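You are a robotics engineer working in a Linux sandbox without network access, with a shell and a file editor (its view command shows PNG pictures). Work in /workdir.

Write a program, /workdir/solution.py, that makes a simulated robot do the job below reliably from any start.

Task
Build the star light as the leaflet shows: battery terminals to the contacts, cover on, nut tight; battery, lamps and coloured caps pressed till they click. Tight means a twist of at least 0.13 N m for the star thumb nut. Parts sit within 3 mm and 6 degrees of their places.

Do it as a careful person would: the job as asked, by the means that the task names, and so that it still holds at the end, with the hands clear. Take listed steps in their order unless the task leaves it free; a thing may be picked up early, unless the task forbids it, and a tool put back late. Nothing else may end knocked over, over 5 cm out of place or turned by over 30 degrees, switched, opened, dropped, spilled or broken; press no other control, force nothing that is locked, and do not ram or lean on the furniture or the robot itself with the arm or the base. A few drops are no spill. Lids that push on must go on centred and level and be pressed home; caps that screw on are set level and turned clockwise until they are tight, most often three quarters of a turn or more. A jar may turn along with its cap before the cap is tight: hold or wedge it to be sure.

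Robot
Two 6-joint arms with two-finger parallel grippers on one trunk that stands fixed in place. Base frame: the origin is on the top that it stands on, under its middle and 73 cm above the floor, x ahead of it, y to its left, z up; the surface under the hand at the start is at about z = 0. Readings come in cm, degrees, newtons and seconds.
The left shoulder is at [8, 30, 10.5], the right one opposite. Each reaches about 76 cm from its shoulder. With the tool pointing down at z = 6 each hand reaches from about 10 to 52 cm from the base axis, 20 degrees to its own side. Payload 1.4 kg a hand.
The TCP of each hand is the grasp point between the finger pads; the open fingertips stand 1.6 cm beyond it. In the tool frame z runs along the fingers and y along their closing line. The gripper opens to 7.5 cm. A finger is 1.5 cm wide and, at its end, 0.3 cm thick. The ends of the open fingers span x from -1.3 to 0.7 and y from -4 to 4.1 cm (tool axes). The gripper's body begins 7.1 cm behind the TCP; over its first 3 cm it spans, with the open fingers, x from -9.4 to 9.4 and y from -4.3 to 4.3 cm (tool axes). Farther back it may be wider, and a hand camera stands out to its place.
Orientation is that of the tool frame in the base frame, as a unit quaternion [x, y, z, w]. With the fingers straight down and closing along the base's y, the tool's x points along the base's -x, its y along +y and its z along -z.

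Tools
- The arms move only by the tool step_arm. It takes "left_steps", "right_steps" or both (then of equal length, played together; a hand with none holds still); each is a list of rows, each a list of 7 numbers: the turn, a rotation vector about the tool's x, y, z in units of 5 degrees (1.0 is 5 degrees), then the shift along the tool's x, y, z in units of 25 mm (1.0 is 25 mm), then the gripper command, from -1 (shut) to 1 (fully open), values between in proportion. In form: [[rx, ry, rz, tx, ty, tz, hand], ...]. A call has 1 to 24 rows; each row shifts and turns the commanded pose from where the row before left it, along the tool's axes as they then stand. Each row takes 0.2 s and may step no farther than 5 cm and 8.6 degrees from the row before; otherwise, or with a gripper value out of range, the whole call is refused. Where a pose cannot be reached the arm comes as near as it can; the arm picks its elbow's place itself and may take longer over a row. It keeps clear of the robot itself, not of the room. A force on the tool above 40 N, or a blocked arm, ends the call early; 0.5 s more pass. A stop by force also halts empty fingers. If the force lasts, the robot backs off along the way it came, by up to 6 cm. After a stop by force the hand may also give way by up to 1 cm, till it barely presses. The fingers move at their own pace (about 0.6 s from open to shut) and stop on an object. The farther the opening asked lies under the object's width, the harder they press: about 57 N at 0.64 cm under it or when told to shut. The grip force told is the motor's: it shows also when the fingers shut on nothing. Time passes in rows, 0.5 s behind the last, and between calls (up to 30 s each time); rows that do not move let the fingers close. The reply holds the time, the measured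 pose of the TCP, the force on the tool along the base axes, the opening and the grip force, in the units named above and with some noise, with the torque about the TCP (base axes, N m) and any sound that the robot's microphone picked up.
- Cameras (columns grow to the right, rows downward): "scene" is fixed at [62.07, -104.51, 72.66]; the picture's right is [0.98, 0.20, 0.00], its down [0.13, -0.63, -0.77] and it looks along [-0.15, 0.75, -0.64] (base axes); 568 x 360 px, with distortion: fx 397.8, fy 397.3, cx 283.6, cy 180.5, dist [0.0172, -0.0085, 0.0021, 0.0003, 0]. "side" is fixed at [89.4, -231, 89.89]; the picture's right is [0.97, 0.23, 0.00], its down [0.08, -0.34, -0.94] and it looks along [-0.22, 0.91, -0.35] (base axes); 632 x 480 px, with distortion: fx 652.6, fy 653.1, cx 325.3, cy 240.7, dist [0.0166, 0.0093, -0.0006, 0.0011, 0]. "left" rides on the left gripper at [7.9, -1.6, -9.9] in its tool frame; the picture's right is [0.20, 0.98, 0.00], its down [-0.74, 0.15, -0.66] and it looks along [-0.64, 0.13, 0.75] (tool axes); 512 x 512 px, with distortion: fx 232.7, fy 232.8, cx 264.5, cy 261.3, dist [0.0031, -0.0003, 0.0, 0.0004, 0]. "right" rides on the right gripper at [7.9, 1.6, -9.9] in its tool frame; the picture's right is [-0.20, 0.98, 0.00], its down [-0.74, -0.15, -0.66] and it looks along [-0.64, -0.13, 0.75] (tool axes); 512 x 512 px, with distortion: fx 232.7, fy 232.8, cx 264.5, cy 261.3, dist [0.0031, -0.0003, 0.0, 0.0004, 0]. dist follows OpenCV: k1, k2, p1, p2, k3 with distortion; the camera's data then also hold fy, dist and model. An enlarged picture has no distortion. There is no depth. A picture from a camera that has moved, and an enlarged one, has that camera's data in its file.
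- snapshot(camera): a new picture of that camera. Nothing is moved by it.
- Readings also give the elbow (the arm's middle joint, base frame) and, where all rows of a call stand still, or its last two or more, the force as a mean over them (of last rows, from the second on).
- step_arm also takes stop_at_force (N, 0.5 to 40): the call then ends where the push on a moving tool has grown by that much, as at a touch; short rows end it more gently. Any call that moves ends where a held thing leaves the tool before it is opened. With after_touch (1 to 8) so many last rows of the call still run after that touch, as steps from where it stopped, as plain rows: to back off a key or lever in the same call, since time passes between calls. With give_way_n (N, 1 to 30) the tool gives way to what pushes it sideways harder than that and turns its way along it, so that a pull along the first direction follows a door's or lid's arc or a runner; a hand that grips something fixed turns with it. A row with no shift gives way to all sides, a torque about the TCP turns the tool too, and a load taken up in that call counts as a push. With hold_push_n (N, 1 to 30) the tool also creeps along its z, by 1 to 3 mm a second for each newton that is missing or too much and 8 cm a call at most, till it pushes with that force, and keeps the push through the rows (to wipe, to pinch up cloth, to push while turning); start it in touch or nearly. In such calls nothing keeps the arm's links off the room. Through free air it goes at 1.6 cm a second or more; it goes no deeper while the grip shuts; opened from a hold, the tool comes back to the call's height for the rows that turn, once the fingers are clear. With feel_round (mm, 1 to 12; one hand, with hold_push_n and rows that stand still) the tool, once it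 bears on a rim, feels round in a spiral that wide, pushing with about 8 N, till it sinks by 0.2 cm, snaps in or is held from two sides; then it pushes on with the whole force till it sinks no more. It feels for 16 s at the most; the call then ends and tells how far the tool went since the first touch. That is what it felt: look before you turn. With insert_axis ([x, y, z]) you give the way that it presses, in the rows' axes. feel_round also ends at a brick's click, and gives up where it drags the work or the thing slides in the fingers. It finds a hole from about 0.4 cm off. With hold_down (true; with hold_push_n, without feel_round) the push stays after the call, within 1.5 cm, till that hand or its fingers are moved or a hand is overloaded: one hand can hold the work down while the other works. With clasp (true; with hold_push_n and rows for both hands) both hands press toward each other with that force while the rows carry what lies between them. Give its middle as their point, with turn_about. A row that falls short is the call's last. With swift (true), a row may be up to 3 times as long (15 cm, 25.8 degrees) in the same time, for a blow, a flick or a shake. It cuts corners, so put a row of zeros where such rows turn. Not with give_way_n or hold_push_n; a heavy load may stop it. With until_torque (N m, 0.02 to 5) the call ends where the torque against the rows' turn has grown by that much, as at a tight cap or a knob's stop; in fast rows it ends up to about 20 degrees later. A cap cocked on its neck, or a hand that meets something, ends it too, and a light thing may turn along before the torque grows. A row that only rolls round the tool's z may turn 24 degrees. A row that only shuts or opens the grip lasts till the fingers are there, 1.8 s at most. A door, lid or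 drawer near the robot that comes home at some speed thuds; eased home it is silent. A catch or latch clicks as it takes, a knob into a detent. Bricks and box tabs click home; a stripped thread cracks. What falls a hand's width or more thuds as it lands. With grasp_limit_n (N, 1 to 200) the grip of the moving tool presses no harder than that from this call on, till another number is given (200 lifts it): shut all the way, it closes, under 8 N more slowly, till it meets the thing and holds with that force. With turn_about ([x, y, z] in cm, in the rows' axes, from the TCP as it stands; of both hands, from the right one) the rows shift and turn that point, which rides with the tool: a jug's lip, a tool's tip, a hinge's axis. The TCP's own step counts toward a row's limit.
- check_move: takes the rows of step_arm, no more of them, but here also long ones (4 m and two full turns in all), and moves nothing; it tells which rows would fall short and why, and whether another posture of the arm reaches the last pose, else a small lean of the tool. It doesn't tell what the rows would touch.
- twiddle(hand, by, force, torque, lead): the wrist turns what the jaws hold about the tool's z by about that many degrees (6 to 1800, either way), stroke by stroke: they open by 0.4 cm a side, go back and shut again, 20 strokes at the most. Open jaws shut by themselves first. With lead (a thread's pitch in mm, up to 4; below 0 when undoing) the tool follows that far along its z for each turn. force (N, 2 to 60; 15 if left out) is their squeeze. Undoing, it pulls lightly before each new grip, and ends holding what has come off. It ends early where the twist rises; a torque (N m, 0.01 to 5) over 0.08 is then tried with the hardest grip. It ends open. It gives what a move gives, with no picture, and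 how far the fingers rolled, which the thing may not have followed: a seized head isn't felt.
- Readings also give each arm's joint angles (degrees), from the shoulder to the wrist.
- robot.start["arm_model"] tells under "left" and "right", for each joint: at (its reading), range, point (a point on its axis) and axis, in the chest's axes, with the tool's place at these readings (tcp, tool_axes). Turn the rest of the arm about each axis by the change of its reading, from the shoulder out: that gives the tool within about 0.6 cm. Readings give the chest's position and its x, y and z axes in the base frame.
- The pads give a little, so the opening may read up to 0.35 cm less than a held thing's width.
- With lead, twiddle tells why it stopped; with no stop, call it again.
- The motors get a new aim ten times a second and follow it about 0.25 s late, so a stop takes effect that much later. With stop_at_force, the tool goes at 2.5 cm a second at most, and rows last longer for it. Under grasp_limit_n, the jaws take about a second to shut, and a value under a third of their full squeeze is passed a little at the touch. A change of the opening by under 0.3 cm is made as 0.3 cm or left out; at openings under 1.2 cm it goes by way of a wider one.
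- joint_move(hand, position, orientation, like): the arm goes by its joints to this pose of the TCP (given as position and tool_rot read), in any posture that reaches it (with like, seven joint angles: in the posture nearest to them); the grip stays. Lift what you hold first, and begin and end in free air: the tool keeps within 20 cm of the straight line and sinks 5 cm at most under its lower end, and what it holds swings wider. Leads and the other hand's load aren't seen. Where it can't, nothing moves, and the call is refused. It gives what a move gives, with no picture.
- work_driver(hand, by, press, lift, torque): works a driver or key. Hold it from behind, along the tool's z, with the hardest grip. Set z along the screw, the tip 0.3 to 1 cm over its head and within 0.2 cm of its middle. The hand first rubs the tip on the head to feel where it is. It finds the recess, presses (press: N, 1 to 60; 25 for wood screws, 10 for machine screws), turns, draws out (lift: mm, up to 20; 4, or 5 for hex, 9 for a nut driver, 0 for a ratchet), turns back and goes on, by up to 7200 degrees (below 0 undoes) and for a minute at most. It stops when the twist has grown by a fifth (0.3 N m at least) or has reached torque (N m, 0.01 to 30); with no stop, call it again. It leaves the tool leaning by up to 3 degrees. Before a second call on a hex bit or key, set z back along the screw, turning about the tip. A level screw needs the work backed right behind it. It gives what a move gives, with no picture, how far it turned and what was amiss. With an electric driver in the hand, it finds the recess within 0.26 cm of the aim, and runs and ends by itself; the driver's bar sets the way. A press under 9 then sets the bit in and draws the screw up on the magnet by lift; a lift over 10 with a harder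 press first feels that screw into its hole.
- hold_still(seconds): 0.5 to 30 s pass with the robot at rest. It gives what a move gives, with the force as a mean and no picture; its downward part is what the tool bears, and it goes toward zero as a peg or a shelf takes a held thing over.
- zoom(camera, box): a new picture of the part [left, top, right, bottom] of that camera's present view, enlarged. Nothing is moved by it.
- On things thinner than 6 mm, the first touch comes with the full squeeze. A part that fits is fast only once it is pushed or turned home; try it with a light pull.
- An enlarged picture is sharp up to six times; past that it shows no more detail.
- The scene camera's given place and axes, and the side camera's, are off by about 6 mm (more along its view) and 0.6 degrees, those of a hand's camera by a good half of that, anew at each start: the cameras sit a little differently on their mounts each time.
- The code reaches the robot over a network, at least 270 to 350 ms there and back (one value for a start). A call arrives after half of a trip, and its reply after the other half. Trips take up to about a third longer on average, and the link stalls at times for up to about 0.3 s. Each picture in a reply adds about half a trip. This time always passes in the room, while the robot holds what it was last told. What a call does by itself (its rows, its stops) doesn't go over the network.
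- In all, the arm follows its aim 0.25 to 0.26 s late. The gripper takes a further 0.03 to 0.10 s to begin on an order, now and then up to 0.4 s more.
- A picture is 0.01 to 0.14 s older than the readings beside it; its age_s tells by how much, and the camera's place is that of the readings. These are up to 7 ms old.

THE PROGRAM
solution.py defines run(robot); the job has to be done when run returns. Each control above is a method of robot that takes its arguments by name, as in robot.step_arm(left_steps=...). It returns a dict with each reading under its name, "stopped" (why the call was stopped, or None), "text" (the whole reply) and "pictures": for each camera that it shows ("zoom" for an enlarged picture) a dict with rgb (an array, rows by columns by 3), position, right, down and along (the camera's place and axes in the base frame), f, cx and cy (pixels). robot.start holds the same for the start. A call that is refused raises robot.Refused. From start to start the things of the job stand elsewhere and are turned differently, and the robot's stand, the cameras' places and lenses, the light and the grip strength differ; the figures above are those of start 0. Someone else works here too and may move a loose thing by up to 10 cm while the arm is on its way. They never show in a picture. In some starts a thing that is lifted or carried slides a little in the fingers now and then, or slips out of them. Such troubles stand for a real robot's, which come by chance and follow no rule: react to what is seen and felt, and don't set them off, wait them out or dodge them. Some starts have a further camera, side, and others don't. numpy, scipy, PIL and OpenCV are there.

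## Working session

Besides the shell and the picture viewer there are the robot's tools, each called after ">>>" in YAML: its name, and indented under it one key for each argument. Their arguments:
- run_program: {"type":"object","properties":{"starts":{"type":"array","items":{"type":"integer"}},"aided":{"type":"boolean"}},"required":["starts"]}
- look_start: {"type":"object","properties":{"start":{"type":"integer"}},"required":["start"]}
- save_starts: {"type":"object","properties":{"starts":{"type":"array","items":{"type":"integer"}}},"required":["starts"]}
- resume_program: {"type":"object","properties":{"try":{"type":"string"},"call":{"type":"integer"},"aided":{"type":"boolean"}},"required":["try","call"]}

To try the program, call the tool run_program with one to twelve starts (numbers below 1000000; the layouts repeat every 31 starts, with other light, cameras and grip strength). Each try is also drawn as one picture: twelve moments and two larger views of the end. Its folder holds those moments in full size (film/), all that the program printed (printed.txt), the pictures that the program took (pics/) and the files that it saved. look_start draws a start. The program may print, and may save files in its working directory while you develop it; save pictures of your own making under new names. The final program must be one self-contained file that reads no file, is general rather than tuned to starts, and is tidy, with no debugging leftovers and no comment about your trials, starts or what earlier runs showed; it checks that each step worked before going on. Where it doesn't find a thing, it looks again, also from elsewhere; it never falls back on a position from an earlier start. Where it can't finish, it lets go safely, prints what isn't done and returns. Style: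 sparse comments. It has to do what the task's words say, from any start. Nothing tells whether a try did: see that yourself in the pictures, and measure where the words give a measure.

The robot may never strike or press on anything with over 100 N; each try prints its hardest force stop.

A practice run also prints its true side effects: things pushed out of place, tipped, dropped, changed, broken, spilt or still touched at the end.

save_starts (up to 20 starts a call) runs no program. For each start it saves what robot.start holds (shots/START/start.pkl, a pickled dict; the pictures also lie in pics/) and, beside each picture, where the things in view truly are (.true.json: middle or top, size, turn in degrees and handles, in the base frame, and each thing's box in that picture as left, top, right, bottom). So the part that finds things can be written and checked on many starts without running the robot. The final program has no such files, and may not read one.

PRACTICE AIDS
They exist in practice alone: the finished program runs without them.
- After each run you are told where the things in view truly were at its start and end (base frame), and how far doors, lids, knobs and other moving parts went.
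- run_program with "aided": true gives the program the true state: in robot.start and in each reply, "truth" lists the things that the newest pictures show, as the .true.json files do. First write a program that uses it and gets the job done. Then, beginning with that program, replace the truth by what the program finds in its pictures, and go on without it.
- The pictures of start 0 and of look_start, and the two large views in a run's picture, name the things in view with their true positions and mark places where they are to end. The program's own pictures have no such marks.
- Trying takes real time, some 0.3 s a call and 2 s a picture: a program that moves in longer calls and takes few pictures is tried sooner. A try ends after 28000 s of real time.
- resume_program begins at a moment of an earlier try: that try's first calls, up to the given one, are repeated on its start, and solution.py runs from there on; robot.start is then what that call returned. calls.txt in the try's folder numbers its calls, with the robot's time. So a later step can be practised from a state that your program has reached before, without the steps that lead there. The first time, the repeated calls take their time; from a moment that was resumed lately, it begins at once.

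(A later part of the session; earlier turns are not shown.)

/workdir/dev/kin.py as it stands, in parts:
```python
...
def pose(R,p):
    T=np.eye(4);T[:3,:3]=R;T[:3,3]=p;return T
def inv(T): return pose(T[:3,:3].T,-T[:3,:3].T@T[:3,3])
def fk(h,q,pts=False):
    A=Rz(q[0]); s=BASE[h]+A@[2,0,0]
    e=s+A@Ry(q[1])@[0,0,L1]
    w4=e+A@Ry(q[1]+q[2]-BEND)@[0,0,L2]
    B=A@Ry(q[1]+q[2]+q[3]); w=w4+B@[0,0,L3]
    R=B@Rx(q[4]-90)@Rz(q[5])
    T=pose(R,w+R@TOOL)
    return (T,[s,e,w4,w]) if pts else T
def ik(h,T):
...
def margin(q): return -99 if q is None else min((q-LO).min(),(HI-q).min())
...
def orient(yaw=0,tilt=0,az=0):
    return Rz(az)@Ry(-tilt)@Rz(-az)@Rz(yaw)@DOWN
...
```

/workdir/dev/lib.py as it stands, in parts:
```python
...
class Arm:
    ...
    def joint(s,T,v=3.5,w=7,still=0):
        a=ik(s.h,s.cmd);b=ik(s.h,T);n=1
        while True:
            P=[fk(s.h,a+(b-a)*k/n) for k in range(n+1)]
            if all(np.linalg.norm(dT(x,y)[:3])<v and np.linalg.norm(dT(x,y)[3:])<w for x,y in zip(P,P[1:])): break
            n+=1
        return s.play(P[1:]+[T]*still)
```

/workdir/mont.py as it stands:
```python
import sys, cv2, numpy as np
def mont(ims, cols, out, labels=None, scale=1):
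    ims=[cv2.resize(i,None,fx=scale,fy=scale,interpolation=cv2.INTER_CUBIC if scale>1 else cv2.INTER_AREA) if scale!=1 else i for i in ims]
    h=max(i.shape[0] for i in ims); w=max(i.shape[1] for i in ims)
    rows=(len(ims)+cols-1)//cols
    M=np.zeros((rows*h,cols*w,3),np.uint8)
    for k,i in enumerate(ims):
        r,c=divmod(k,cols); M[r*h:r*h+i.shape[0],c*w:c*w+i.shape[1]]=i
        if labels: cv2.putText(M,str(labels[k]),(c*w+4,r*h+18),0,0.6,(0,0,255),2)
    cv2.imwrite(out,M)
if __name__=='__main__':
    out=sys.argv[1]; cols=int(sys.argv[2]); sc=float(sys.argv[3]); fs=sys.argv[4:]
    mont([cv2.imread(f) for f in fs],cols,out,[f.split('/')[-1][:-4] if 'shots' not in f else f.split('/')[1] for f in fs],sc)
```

```bash
cd /workdir; head -52 runs/005_start1/printed.txt | cut -c1-170
```

```text
zero clock 0.9 err [ 0.    0.02  0.    0.11 -0.    0.11] dq [ 0.01 -0.09  0.38 -0.34 -0.16 -0.05] F [0.6, 0.1, -0.3] [] 1.0
clock: 0.9
left_position: [39.95, 29.63, 13.38]
left_tool_rot: [-0.004, 1.0, -0.004, 0.004]
left_ft_force: [-0.6, -0.3, 0.3]
left_mean force: [-0.39, -0.36, 0.01]
left_torque: [0.01, -0.02, 0.01]
left_grip_width: 7.5
left_grasp_force: 0.0
left_joint angles: [0.3, 24.9, 0.0, 72.1, 82.5, 89.5, 0.8]
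left_elbow: [19.09, 29.91, 34.5]
right_position: [39.97, -29.65, 13.42]
right_tool_rot: [0.003, 1.0, 0.004, 0.003]
right_ft_force: [0.6, 0.1, -0.3]
right_mean force: [-0.09, 0.19, 0.17]
right_torque: [-0.01, 0.02, -0.01]
right_grip_width: 7.5
right_grasp_force: 0.1
right_joint angles: [0.3, 25.0, 0.0, 71.9, 82.7, 89.5, 0.7]
right_elbow: [19.1, -29.9, 34.41]
right joints allow a turn about the tool's z of: [120.0, -120.0]
chest position: [-0.0, -0.02, 10.51]
chest axes: [[1.0, 0.0, 0.0], [0.0, 1.0, 0.0], [0.0, 0.0, 1.0]]
zero clock 1.9 err [ 0.    0.02  0.    0.11 -0.    0.11] dq [ 0.01 -0.09  0.38 -0.34 -0.16 -0.05] F [0.4, 0.5, 0.5] [] 2.0
zero clock 2.9 err [ 0.    0.02  0.    0.11 -0.    0.11] dq [ 0.01 -0.09  0.38 -0.34 -0.16 -0.05] F [0.3, 1.0, 0.3] [] 3.1
zero clock 3.9 err [ 0.    0.02  0.    0.11 -0.    0.11] dq [ 0.01 -0.09  0.38 -0.34 -0.16 -0.05] F [0.4, -1.1, -0.4] [] 4.2
move clock 5.3 err [ 0.26  0.06 -0.09  0.46 -0.23  0.8 ] dq [-0.01  0.32 -0.08 -0.54 -0.4  -0.91] F [4.2, 0.3, 1.0] [] 5.7
zero clock 6.9 err [ 0.15  0.08 -0.11  0.34 -0.23  0.46] dq [-0.01  0.12  0.12 -0.54 -0.3  -0.41] F [4.6, 0.9, 1.6] [] 7.7
zero clock 8.5 err [ 0.14  0.07 -0.11  0.34 -0.11  0.46] dq [-0.01  0.12  0.22 -0.54 -0.3  -0.41] F [4.3, 0.2, 1.4] [] 9.3
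0+1 clock 9.5 err [ 0.12  0.04 -0.02  0.34 -0.34  0.34] dq [-0.08 -0.13  0.36 -0.53 -0.3  -0.38] F [-3.1, -0.7, -1.5] [] 10.3
0+1 clock 10.5 err [ 0.06  0.11 -0.02  0.46 -0.34  0.34] dq [ 0.06 -0.27  0.5  -0.63 -0.3  -0.34] F [-4.3, -0.5, -2.4] [] 11.4
0+1 clock 11.5 err [ 0.04  0.08 -0.02  0.46 -0.46  0.34] dq [-0.   -0.32  0.55 -0.73 -0.3  -0.3 ] F [-5.3, -0.4, -2.5] [] 12.6
0+1 clock 12.5 err [ 0.04  0.09 -0.02  0.34 -0.46  0.34] dq [ 0.03 -0.37  0.6  -0.73 -0.3  -0.27] F [-5.0, 0.9, -2.5] [] 13.6
0+1 clock 13.5 err [ 0.05  0.09  0.02  0.34 -0.57  0.34] dq [ 0.07 -0.42  0.55 -0.73 -0.3  -0.23] F [-4.9, -0.2, -3.2] [] 14.7
0+1 clock 14.5 err [ 0.03  0.16 -0.04  0.46 -0.46  0.34] dq [ 0.21 -0.37  0.71 -0.84 -0.3  -0.19] F [-5.1, -1.4, -3.0] [] 15.7
0-1 clock 15.5 err [ 0.14  0.09 -0.06  0.46 -0.34  0.34] dq [-0.03 -0.12  0.35 -0.73 -0.3  -0.23] F [4.0, 0.6, 1.7] [] 16.7
0-1 clock 16.5 err [ 0.06  0.07 -0.11  0.34 -0.23  0.34] dq [ 0.03 -0.17  0.5  -0.63 -0.3  -0.27] F [4.8, 0.3, 1.4] [] 17.9
0-1 clock 17.5 err [ 0.09  0.11 -0.07  0.34 -0.23  0.34] dq [-0.   -0.02  0.35 -0.53 -0.3  -0.3 ] F [4.1, 0.0, 1.4] [] 18.9
0-1 clock 18.5 err [ 0.1   0.02 -0.08  0.34 -0.11  0.34] dq [-0.14  0.03  0.2  -0.43 -0.3  -0.34] F [5.1, 1.7, 1.6] [] 19.8
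0-1 clock 19.5 err [ 0.11  0.05 -0.06  0.34 -0.11  0.46] dq [-0.08  0.07  0.16 -0.33 -0.3  -0.38] F [4.2, 1.2, 2.0] [] 20.7
0-1 clock 20.6 err [ 0.05  0.04 -0.02  0.34  0.    0.46] dq [-0.01  0.02  0.22 -0.34 -0.3  -0.41] F [4.9, 0.7, 1.8] [] 21.7
1+1 clock 21.6 err [-0.05 -0.06 -0.06  0.34  0.11  0.46] dq [-0.17 -0.14  0.49 -0.35 -0.3  -0.57] F [3.5, 0.5, 0.5] [] 22.8
1+1 clock 22.6 err [-0.08 -0.04 -0.08  0.34  0.11  0.34] dq [-0.12 -0.19  0.56 -0.37 -0.3  -0.62] F [2.6, -0.1, 0.8] [] 23.8
1+1 clock 23.6 err [-0.12 -0.02 -0.11  0.34  0.23  0.46] dq [-0.07 -0.24  0.73 -0.38 -0.3  -0.57] F [0.0, -0.3, -1.7] [] 24.8
1+1 clock 24.6 err [-0.13  0.03 -0.05  0.34  0.    0.34] dq [-0.02 -0.3   0.7  -0.4  -0.3  -0.42] F [2.6, -0.6, 1.4] [] 25.8
1+1 clock 25.6 err [-0.07  0.01 -0.    0.34 -0.11  0.46] dq [-0.07 -0.26  0.47 -0.41 -0.3  -0.47] F [-3.1, -0.9, -2.7] [] 26.7
1+1 clock 26.6 err [-0.09  0.02 -0.03  0.34 -0.11  0.46] dq [-0.02 -0.32  0.55 -0.43 -0.3  -0.42] F [-0.3, -0.3, -1.3] [] 27.8
1-1 clock 27.6 err [-0.06  0.05 -0.    0.23 -0.11  0.11] dq [-0.07 -0.26  0.47 -0.41 -0.3  -0.17] F [-1.9, 0.3, -0.1] [] 28.7
1-1 clock 28.6 err [-0.05  0.1  -0.    0.23 -0.11  0.  ] dq [ 0.08 -0.2   0.4  -0.4  -0.3   0.08] F [-1.9, 0.4, -1.8] [] 29.7
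1-1 clock 29.6 err [-0.01  0.17  0.01  0.34 -0.11 -0.23] dq [ 0.13 -0.14  0.33 -0.38 -0.3   0.33] F [0.7, 0.2, 0.7] [] 30.6
1-1 clock 30.6 err [-0.07  0.14 -0.02  0.34  0.   -0.46] dq [ 0.08 -0.19  0.46 -0.37 -0.3   0.48] F [3.6, 1.0, 2.4] [] 31.7
1-1 clock 31.6 err [-0.11  0.14 -0.09  0.34  0.11 -0.46] dq [ 0.13 -0.24  0.69 -0.35 -0.3   0.53] F [5.0, 1.4, 1.3] [] 32.8
```

```bash
cd /workdir; cat >> dev/lib.py <<'E'
class Rec:
    """wraps robot, records all replies (pictures lie in pics/)"""
    def __init__(s,robot):
        s.robot=robot;s.start=robot.start;s.Refused=robot.Refused;s.n=0;s.f=open('calls.pkl','wb');s.save('start',{},robot.start)
    def save(s,name,kw,r):
        d={k:v for k,v in r.items() if k!='pictures'};d['pictures']={k:{a:b for a,b in v.items() if a!='rgb'} for k,v in r['pictures'].items()}
        pickle.dump((s.n,name,kw,d),s.f);s.f.flush();s.n+=1
    def __getattr__(s,name):
        def call(**kw):
            r=getattr(s.robot,name)(**kw);s.save(name,kw,r);return r
        return call
def load(run):
    out=[];f=open(run+'/calls.pkl','rb')
    while True:
        try: out.append(pickle.load(f))
        except EOFError: return out
def proj(c,P):
    d=np.atleast_2d(P)-c['position'];z=d@c['along']
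    return np.c_[c['cx']+c['f']*(d@c['right'])/z,c['cy']+c['f']*(d@c['down'])/z],z
def zoom_at(robot,cam,c,P,size):
    uv,z=proj(c,P);u,v=uv[0];H,W=c['rgb'].shape[:2];h=c['f']*size/z[0]/2;w=h*W/H
    u=min(max(u,w),W-w);v=min(max(v,h),H-h)
    return robot.zoom(camera=cam,box=[int(max(0,u-w)),int(max(0,v-h)),int(min(W,u+w)),int(min(H,v+h))])
def cam_now(c0,T0,T):
    d=T@inv(T0);c=dict(c0);c['position']=d[:3,:3]@c0['position']+d[:3,3]
    for k in('right','down','along'): c[k]=d[:3,:3]@c0[k]
    return c
_log=None
def log(*a):
    global _log
    if _log is None: _log=open('log.txt','w')
    print(*a,file=_log,flush=True)
E
cat > solution.py <<'E'
import sys; sys.path.insert(0,'/workdir/dev')
from lib import *
def run(robot):
    robot=Rec(robot)
    a=Arm(robot,'right');sc=robot.start['pictures']['scene']
    S=np.array([43.6,-17.2,1.5])
    t=time.time()
    # gripper from the side
    for yaw,g in ((0,1),(90,1),(0,-1),(90,-1)):
        a.g=g;a.joint(pose(orient(yaw),[40,-50,12]),still=4)
        zoom_at(robot,'scene',sc,a.T[:3,3]+[0,0,7],26)
        robot.snapshot(camera='right')
    a.g=1
    rng=np.random.default_rng(0);n=0
    a.joint(pose(orient(0),[35,-25,18]))
    while n<40:
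        yaw=rng.uniform(-100,130);tilt=rng.uniform(0,45)*(n>7);az=rng.uniform(-180,180)
        R=orient(yaw,tilt,az);view=R@[-.64,-.13,.75]
        if view[2]>-.45: continue
        up=R@[.74,.15,.66]
        cam=S-(view+.25*up)*rng.uniform(22,30)+rng.normal(0,2,3)
        T=pose(R,cam-R@[7.9,1.6,-9.9]);q=ik('right',T)
        if margin(q)<4 or T[2,3]<9 or min(T[2,3]+R[2]@p for p in([-9.4,4.3,-7.1],[-9.4,-4.3,-7.1],[9.4,1.6,-9.9]))<9: continue
        pts=[fk('right',q,True)[1][i] for i in(2,3)]+[T[:3,3]+R@[-9.4,0,-7]]+[T[:3,3]]
        if max((p[0]-43.5+p[1]+17.3)*.707 for p in pts)>12: continue
        a0=ik('right',a.cmd)
        if min(fk('right',a0+(q-a0)*k/10)[2,3] for k in range(11))<9: continue
        a.joint(T,still=3);robot.snapshot(camera='right');n+=1
        log(n,q,time.time()-t)
    a.joint(pose(orient(0),[25,-45,18]))
    for P in ([0,0,0],[5,5,0],[-5,5,0],[5,-5,0],[-5,-5,0]): zoom_at(robot,'scene',sc,S+P,15)
    zoom_at(robot,'scene',sc,S,30)
    print(time.time()-t)
E
```

```text
(no output)
```

>>> run_program:
  starts: [3,20]

```text
start 3: the program ran to its end; ended at 211 s after 107 calls; force stops 0; side effects: desk bag is still touched; picture: runs/006_start3/film.png
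truly, at the start (base frame, cm): star battery cover middle [21.3, 1.6, 2.1], turned -69.0 degrees; block battery middle [24.5, 10.4, 1.8], turned 139.0 degrees; star thumb nut middle [21.2, -13.9, 1.6], turned -93.0 degrees; push-in lamp middle [12.5, -0.8, 1.7], turned -85.0 degrees; red lamp cap middle [63.5, -45.1, 2.8], turned -173.0 degrees; push-in lamp middle [33.5, -2.5, 1.7], turned 18.0 degrees; green lamp cap middle [49.0, -42.7, 2.8], turned 99.0 degrees; push-in lamp middle [33.2, 18.4, 0.8], turned -96.0 degrees; yellow lamp cap middle [66.0, -38.3, 2.8], turned 27.0 degrees; push-in lamp middle [27.0, -8.6, 1.7], turned -111.0 degrees; blue lamp cap middle [56.3, -34.2, 2.8], turned 118.0 degrees; push-in lamp middle [19.5, -5.5, 1.7], turned -97.0 degrees; pink lamp cap middle [71.1, -34.0, 2.8], turned 29.0 degrees; kraft party bag middle [45.4, 23.2, 5.9]; star light case middle [43.6, -17.2, 3.3], turned -45.0 degrees; star light kit board middle [43.3, -17.5, 1.1], turned -45.0 degrees
truly, at the end (base frame, cm): star battery cover middle [21.3, 1.6, 2.1], turned -69.0 degrees; block battery middle [24.5, 10.4, 1.8], turned 139.0 degrees; star thumb nut middle [21.2, -13.9, 1.6], turned -93.0 degrees; push-in lamp middle [12.5, -0.8, 1.7], turned -85.0 degrees; red lamp cap middle [63.5, -45.1, 2.8], turned -173.0 degrees; push-in lamp middle [33.5, -2.5, 1.7], turned 18.0 degrees; green lamp cap middle [49.0, -42.7, 2.8], turned 99.0 degrees; push-in lamp middle [33.2, 18.4, 0.8], turned -96.0 degrees; yellow lamp cap middle [66.0, -38.3, 2.8], turned 27.0 degrees; push-in lamp middle [27.0, -8.6, 1.7], turned -111.0 degrees; blue lamp cap middle [56.3, -34.2, 2.8], turned 118.0 degrees; push-in lamp middle [19.5, -5.5, 1.7], turned -97.0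 degrees; pink lamp cap middle [71.1, -34.0, 2.8], turned 29.0 degrees; kraft party bag middle [45.4, 23.2, 5.9]; favour jar lid middle [57.6, 8.1, 8.1], turned 135.0 degrees; favour jar middle [57.6, 8.1, 4.3], turned 135.0 degrees
274.6521656513214

start 20: the program ran to its end; ended at 214 s after 107 calls; force stops 0; side effects: none; picture: runs/006_start20/film.png
truly, at the start (base frame, cm): star battery cover middle [21.1, -2.7, 2.1], turned -69.0 degrees; block battery middle [21.3, 9.9, 1.5], turned -57.0 degrees; star thumb nut middle [19.9, -12.8, 1.6], turned -132.0 degrees; push-in lamp middle [14.4, -10.2, 1.7], turned -61.0 degrees; red lamp cap middle [64.4, -28.8, 2.8], turned 166.0 degrees; push-in lamp middle [26.6, 10.4, 1.7], turned -55.0 degrees; green lamp cap middle [75.0, -45.9, 1.9], turned 48.0 degrees; push-in lamp middle [29.9, -4.4, 1.7], turned 28.0 degrees; yellow lamp cap middle [72.9, -32.6, 2.8], turned -81.0 degrees; push-in lamp middle [6.4, 0.1, 0.8], turned 156.0 degrees; blue lamp cap middle [56.5, -43.3, 2.8], turned -61.0 degrees; push-in lamp middle [17.6, -7.4, 1.7], turned -22.0 degrees; pink lamp cap middle [48.5, -42.3, 2.8], turned 161.0 degrees; kraft party bag middle [43.3, 20.9, 5.9]; star light case middle [43.6, -17.2, 3.3], turned -45.0 degrees; star light kit board middle [43.3, -17.5, 1.1], turned -45.0 degrees
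truly, at the end (base frame, cm): star battery cover middle [21.1, -2.7, 2.1], turned -69.0 degrees; block battery middle [21.3, 9.9, 1.5], turned -57.0 degrees; star thumb nut middle [19.9, -12.8, 1.6], turned -132.0 degrees; push-in lamp middle [14.4, -10.2, 1.7], turned -61.0 degrees; red lamp cap middle [64.4, -28.8, 2.8], turned 166.0 degrees; push-in lamp middle [26.6, 10.4, 1.7], turned -55.0 degrees; green lamp cap middle [75.0, -45.9, 1.9], turned 48.0 degrees; push-in lamp middle [29.9, -4.4, 1.7], turned 28.0 degrees; yellow lamp cap middle [72.9, -32.6, 2.8], turned -81.0 degrees; push-in lamp middle [6.4, 0.1, 0.8], turned 156.0 degrees; blue lamp cap middle [56.5, -43.3, 2.8], turned -61.0 degrees; push-in lamp middle [17.6, -7.4, 1.7], turned -22.0 degrees; pink lamp cap middle [48.5, -42.3, 2.8], turned 161.0 degrees; kraft party bag middle [43.3, 20.9, 5.9]; favour jar lid middle [57.6, 8.1, 8.1], turned 135.0 degrees; favour jar middle [57.6, 8.1, 4.3], turned 135.0 degrees
187.0637698173523
```

```bash
cd /workdir; ls runs/006_start3/pics | head -20 | tr '\n' ' '; cd runs; python3 ../mont.py ../view/a.png 4 0.85 006_start3/pics/00[1357]_zoom.png 006_start20/pics/00[1357]_zoom.png 006_start3/pics/00[2468]_right.png
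```

```text
000_left.json 000_left.png 000_right.json 000_right.png 000_scene.json 000_scene.png 000_side.json 000_side.png 002_zoom.json 002_zoom.png 003_right.json 003_right.png 006_zoom.json 006_zoom.png 007_right.json 007_right.png 010_zoom.json 010_zoom.png 011_right.json 011_right.png [ WARN:0@0.006] global loadsave.cpp:275 findDecoder imread_('006_start3/pics/00[1357]_zoom.png'): can't open/read file: check file path/integrity
[ WARN:0@0.006] global loadsave.cpp:275 findDecoder imread_('006_start20/pics/00[1357]_zoom.png'): can't open/read file: check file path/integrity
[ WARN:0@0.006] global loadsave.cpp:275 findDecoder imread_('006_start3/pics/00[2468]_right.png'): can't open/read file: check file path/integrity
Traceback (most recent call last):
  File "/workdir/runs/../mont.py", line 13, in <module>
    mont([cv2.imread(f) for f in fs],cols,out,[f.split('/')[-1][:-4] if 'shots' not in f else f.split('/')[1] for f in fs],sc)
    ~~~~^^^^^^^^^^^^^^^^^^^^^^^^^^^^^^^^^^^^^^^^^^^^^^^^^^^^^^^^^^^^^^^^^^^^^^^^^^^^^^^^^^^^^^^^^^^^^^^^^^^^^^^^^^^^^^^^^^^^^^
  File "/workdir/runs/../mont.py", line 3, in mont
    ims=[cv2.resize(i,None,fx=scale,fy=scale,interpolation=cv2.INTER_CUBIC if scale>1 else cv2.INTER_AREA) if scale!=1 else i for i in ims]
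         ~~~~~~~~~~^^^^^^^^^^^^^^^^^^^^^^^^^^^^^^^^^^^^^^^^^^^^^^^^^^^^^^^^^^^^^^^^^^^^^^^^^^^^^^^^^^^^^^^
cv2.error: OpenCV(4.12.0) /io/opencv/modules/imgproc/src/resize.cpp:4208: error: (-215:Assertion failed) !ssize.empty() in function 'resize'
```

View /workdir/view/a.png

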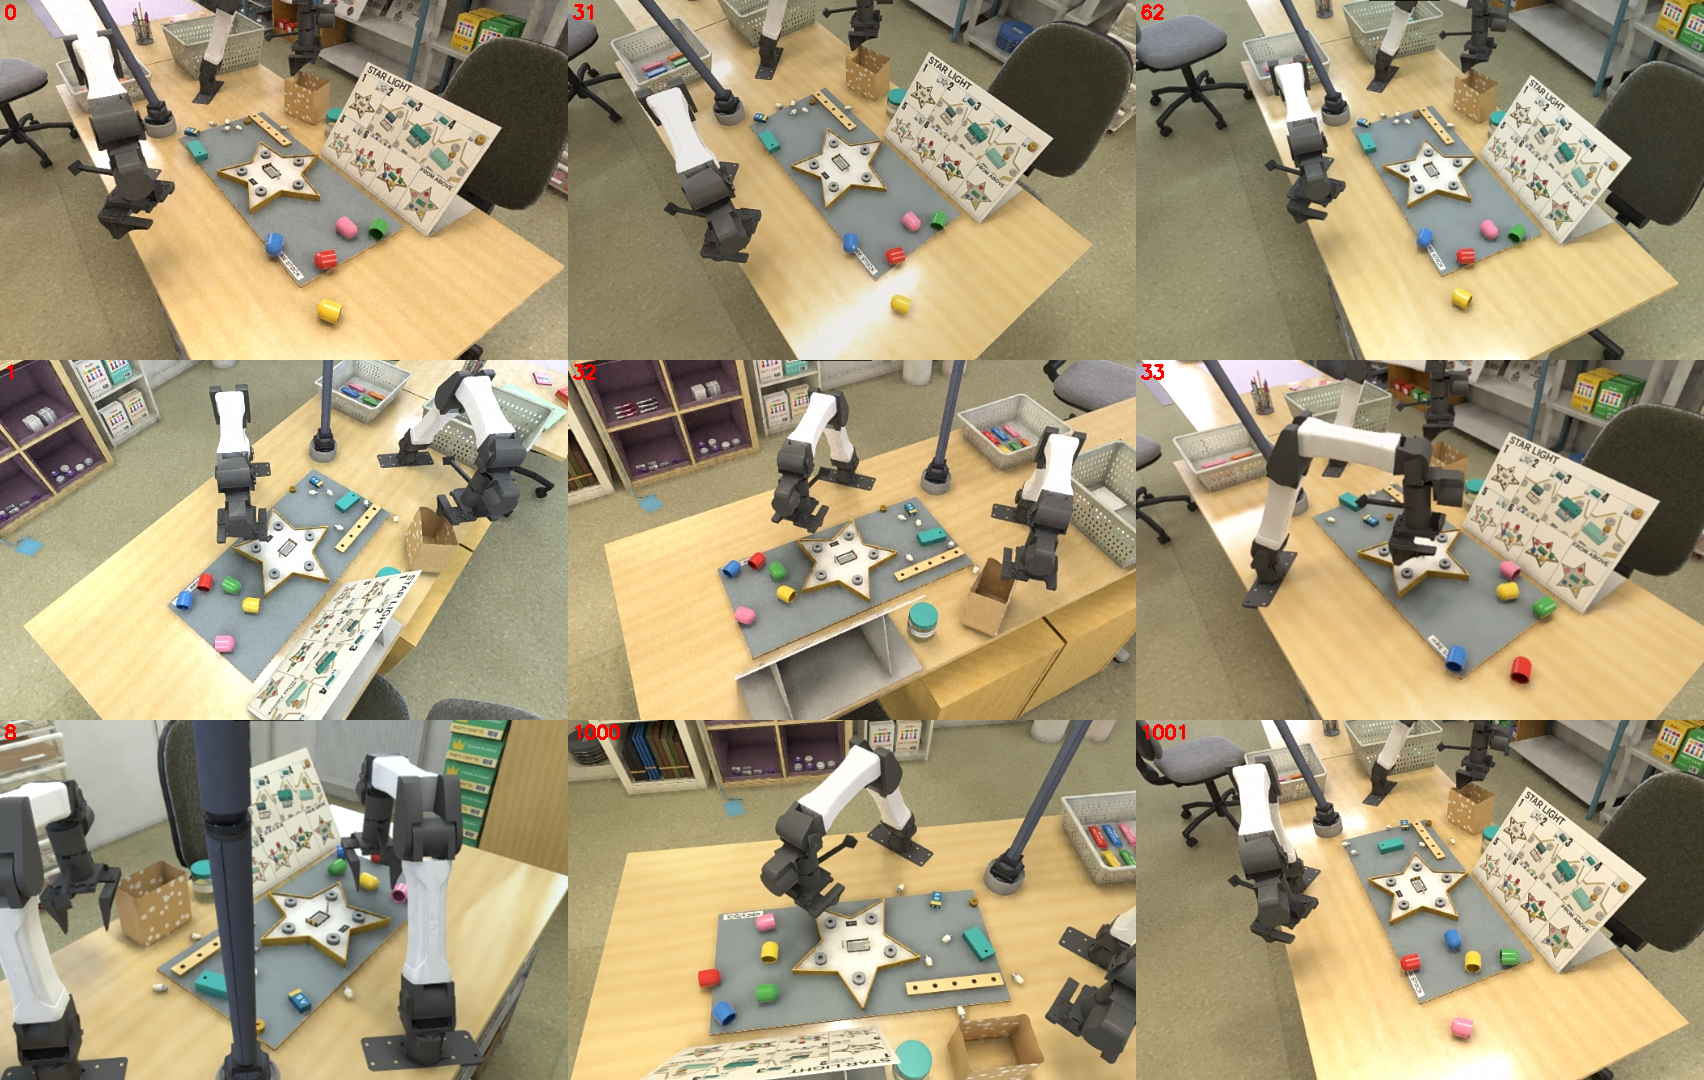

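```bash
cd /workdir/runs; rm ../view/a.png; python3 ../mont.py ../view/a.png 4 0.8 006_start3/pics/{002,006,010,014}_zoom.png 006_start20/pics/{002,006,010,014}_zoom.png 006_start3/pics/{003,007,011,015}_right.png
```

```text
(no output)
```

View /workdir/view/a.png

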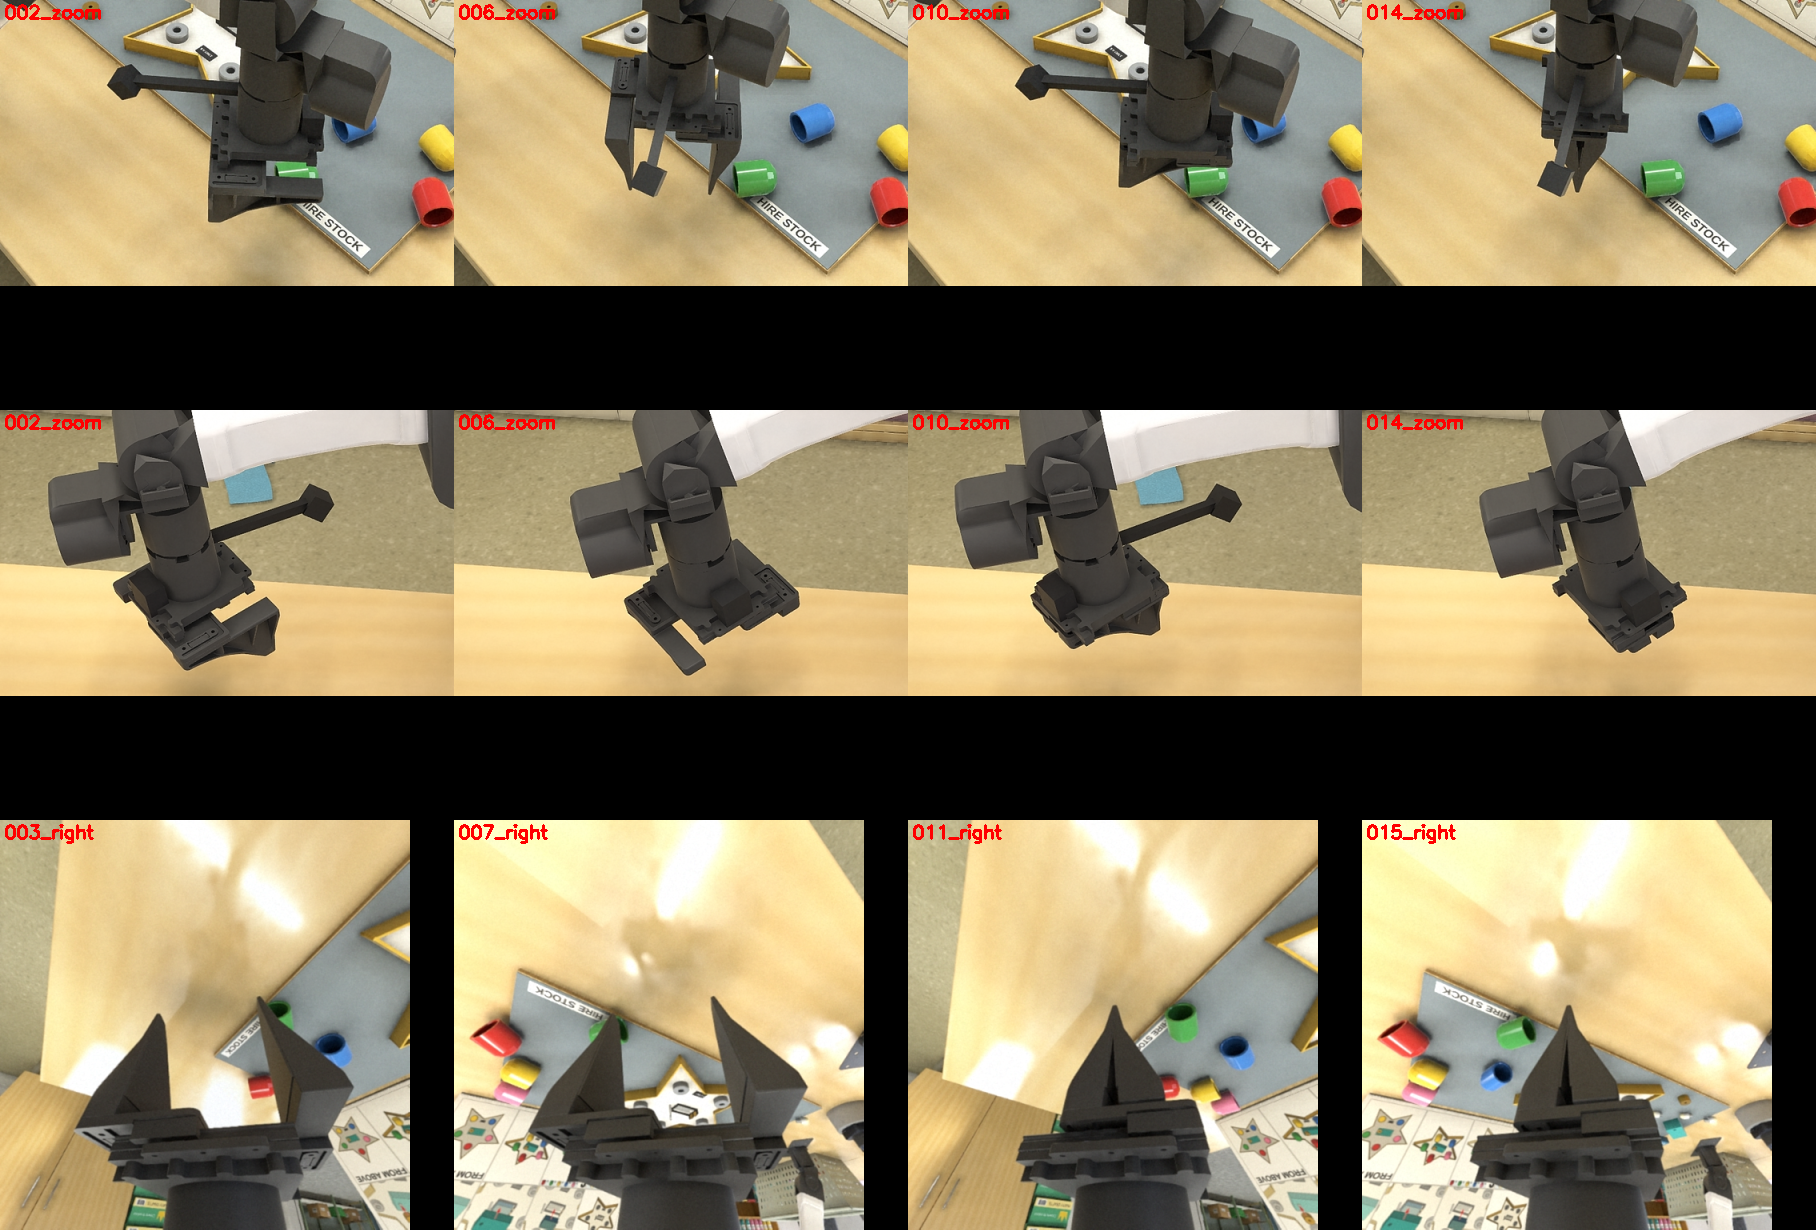

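```bash
cd /workdir/runs; ls 006_start20/pics | grep zoom.png | tail -6 | tr '\n' ' '; python3 ../mont.py ../view/a.png 3 1 $(ls 006_start20/pics/*zoom.png | tail -6); python3 ../mont.py ../view/b.png 5 0.7 $(ls 006_start20/pics/*right.png | tail -40 | head -30| awk 'NR%2')
```

```text
127_zoom.png 128_zoom.png 129_zoom.png 130_zoom.png 131_zoom.png 132_zoom.png 
```

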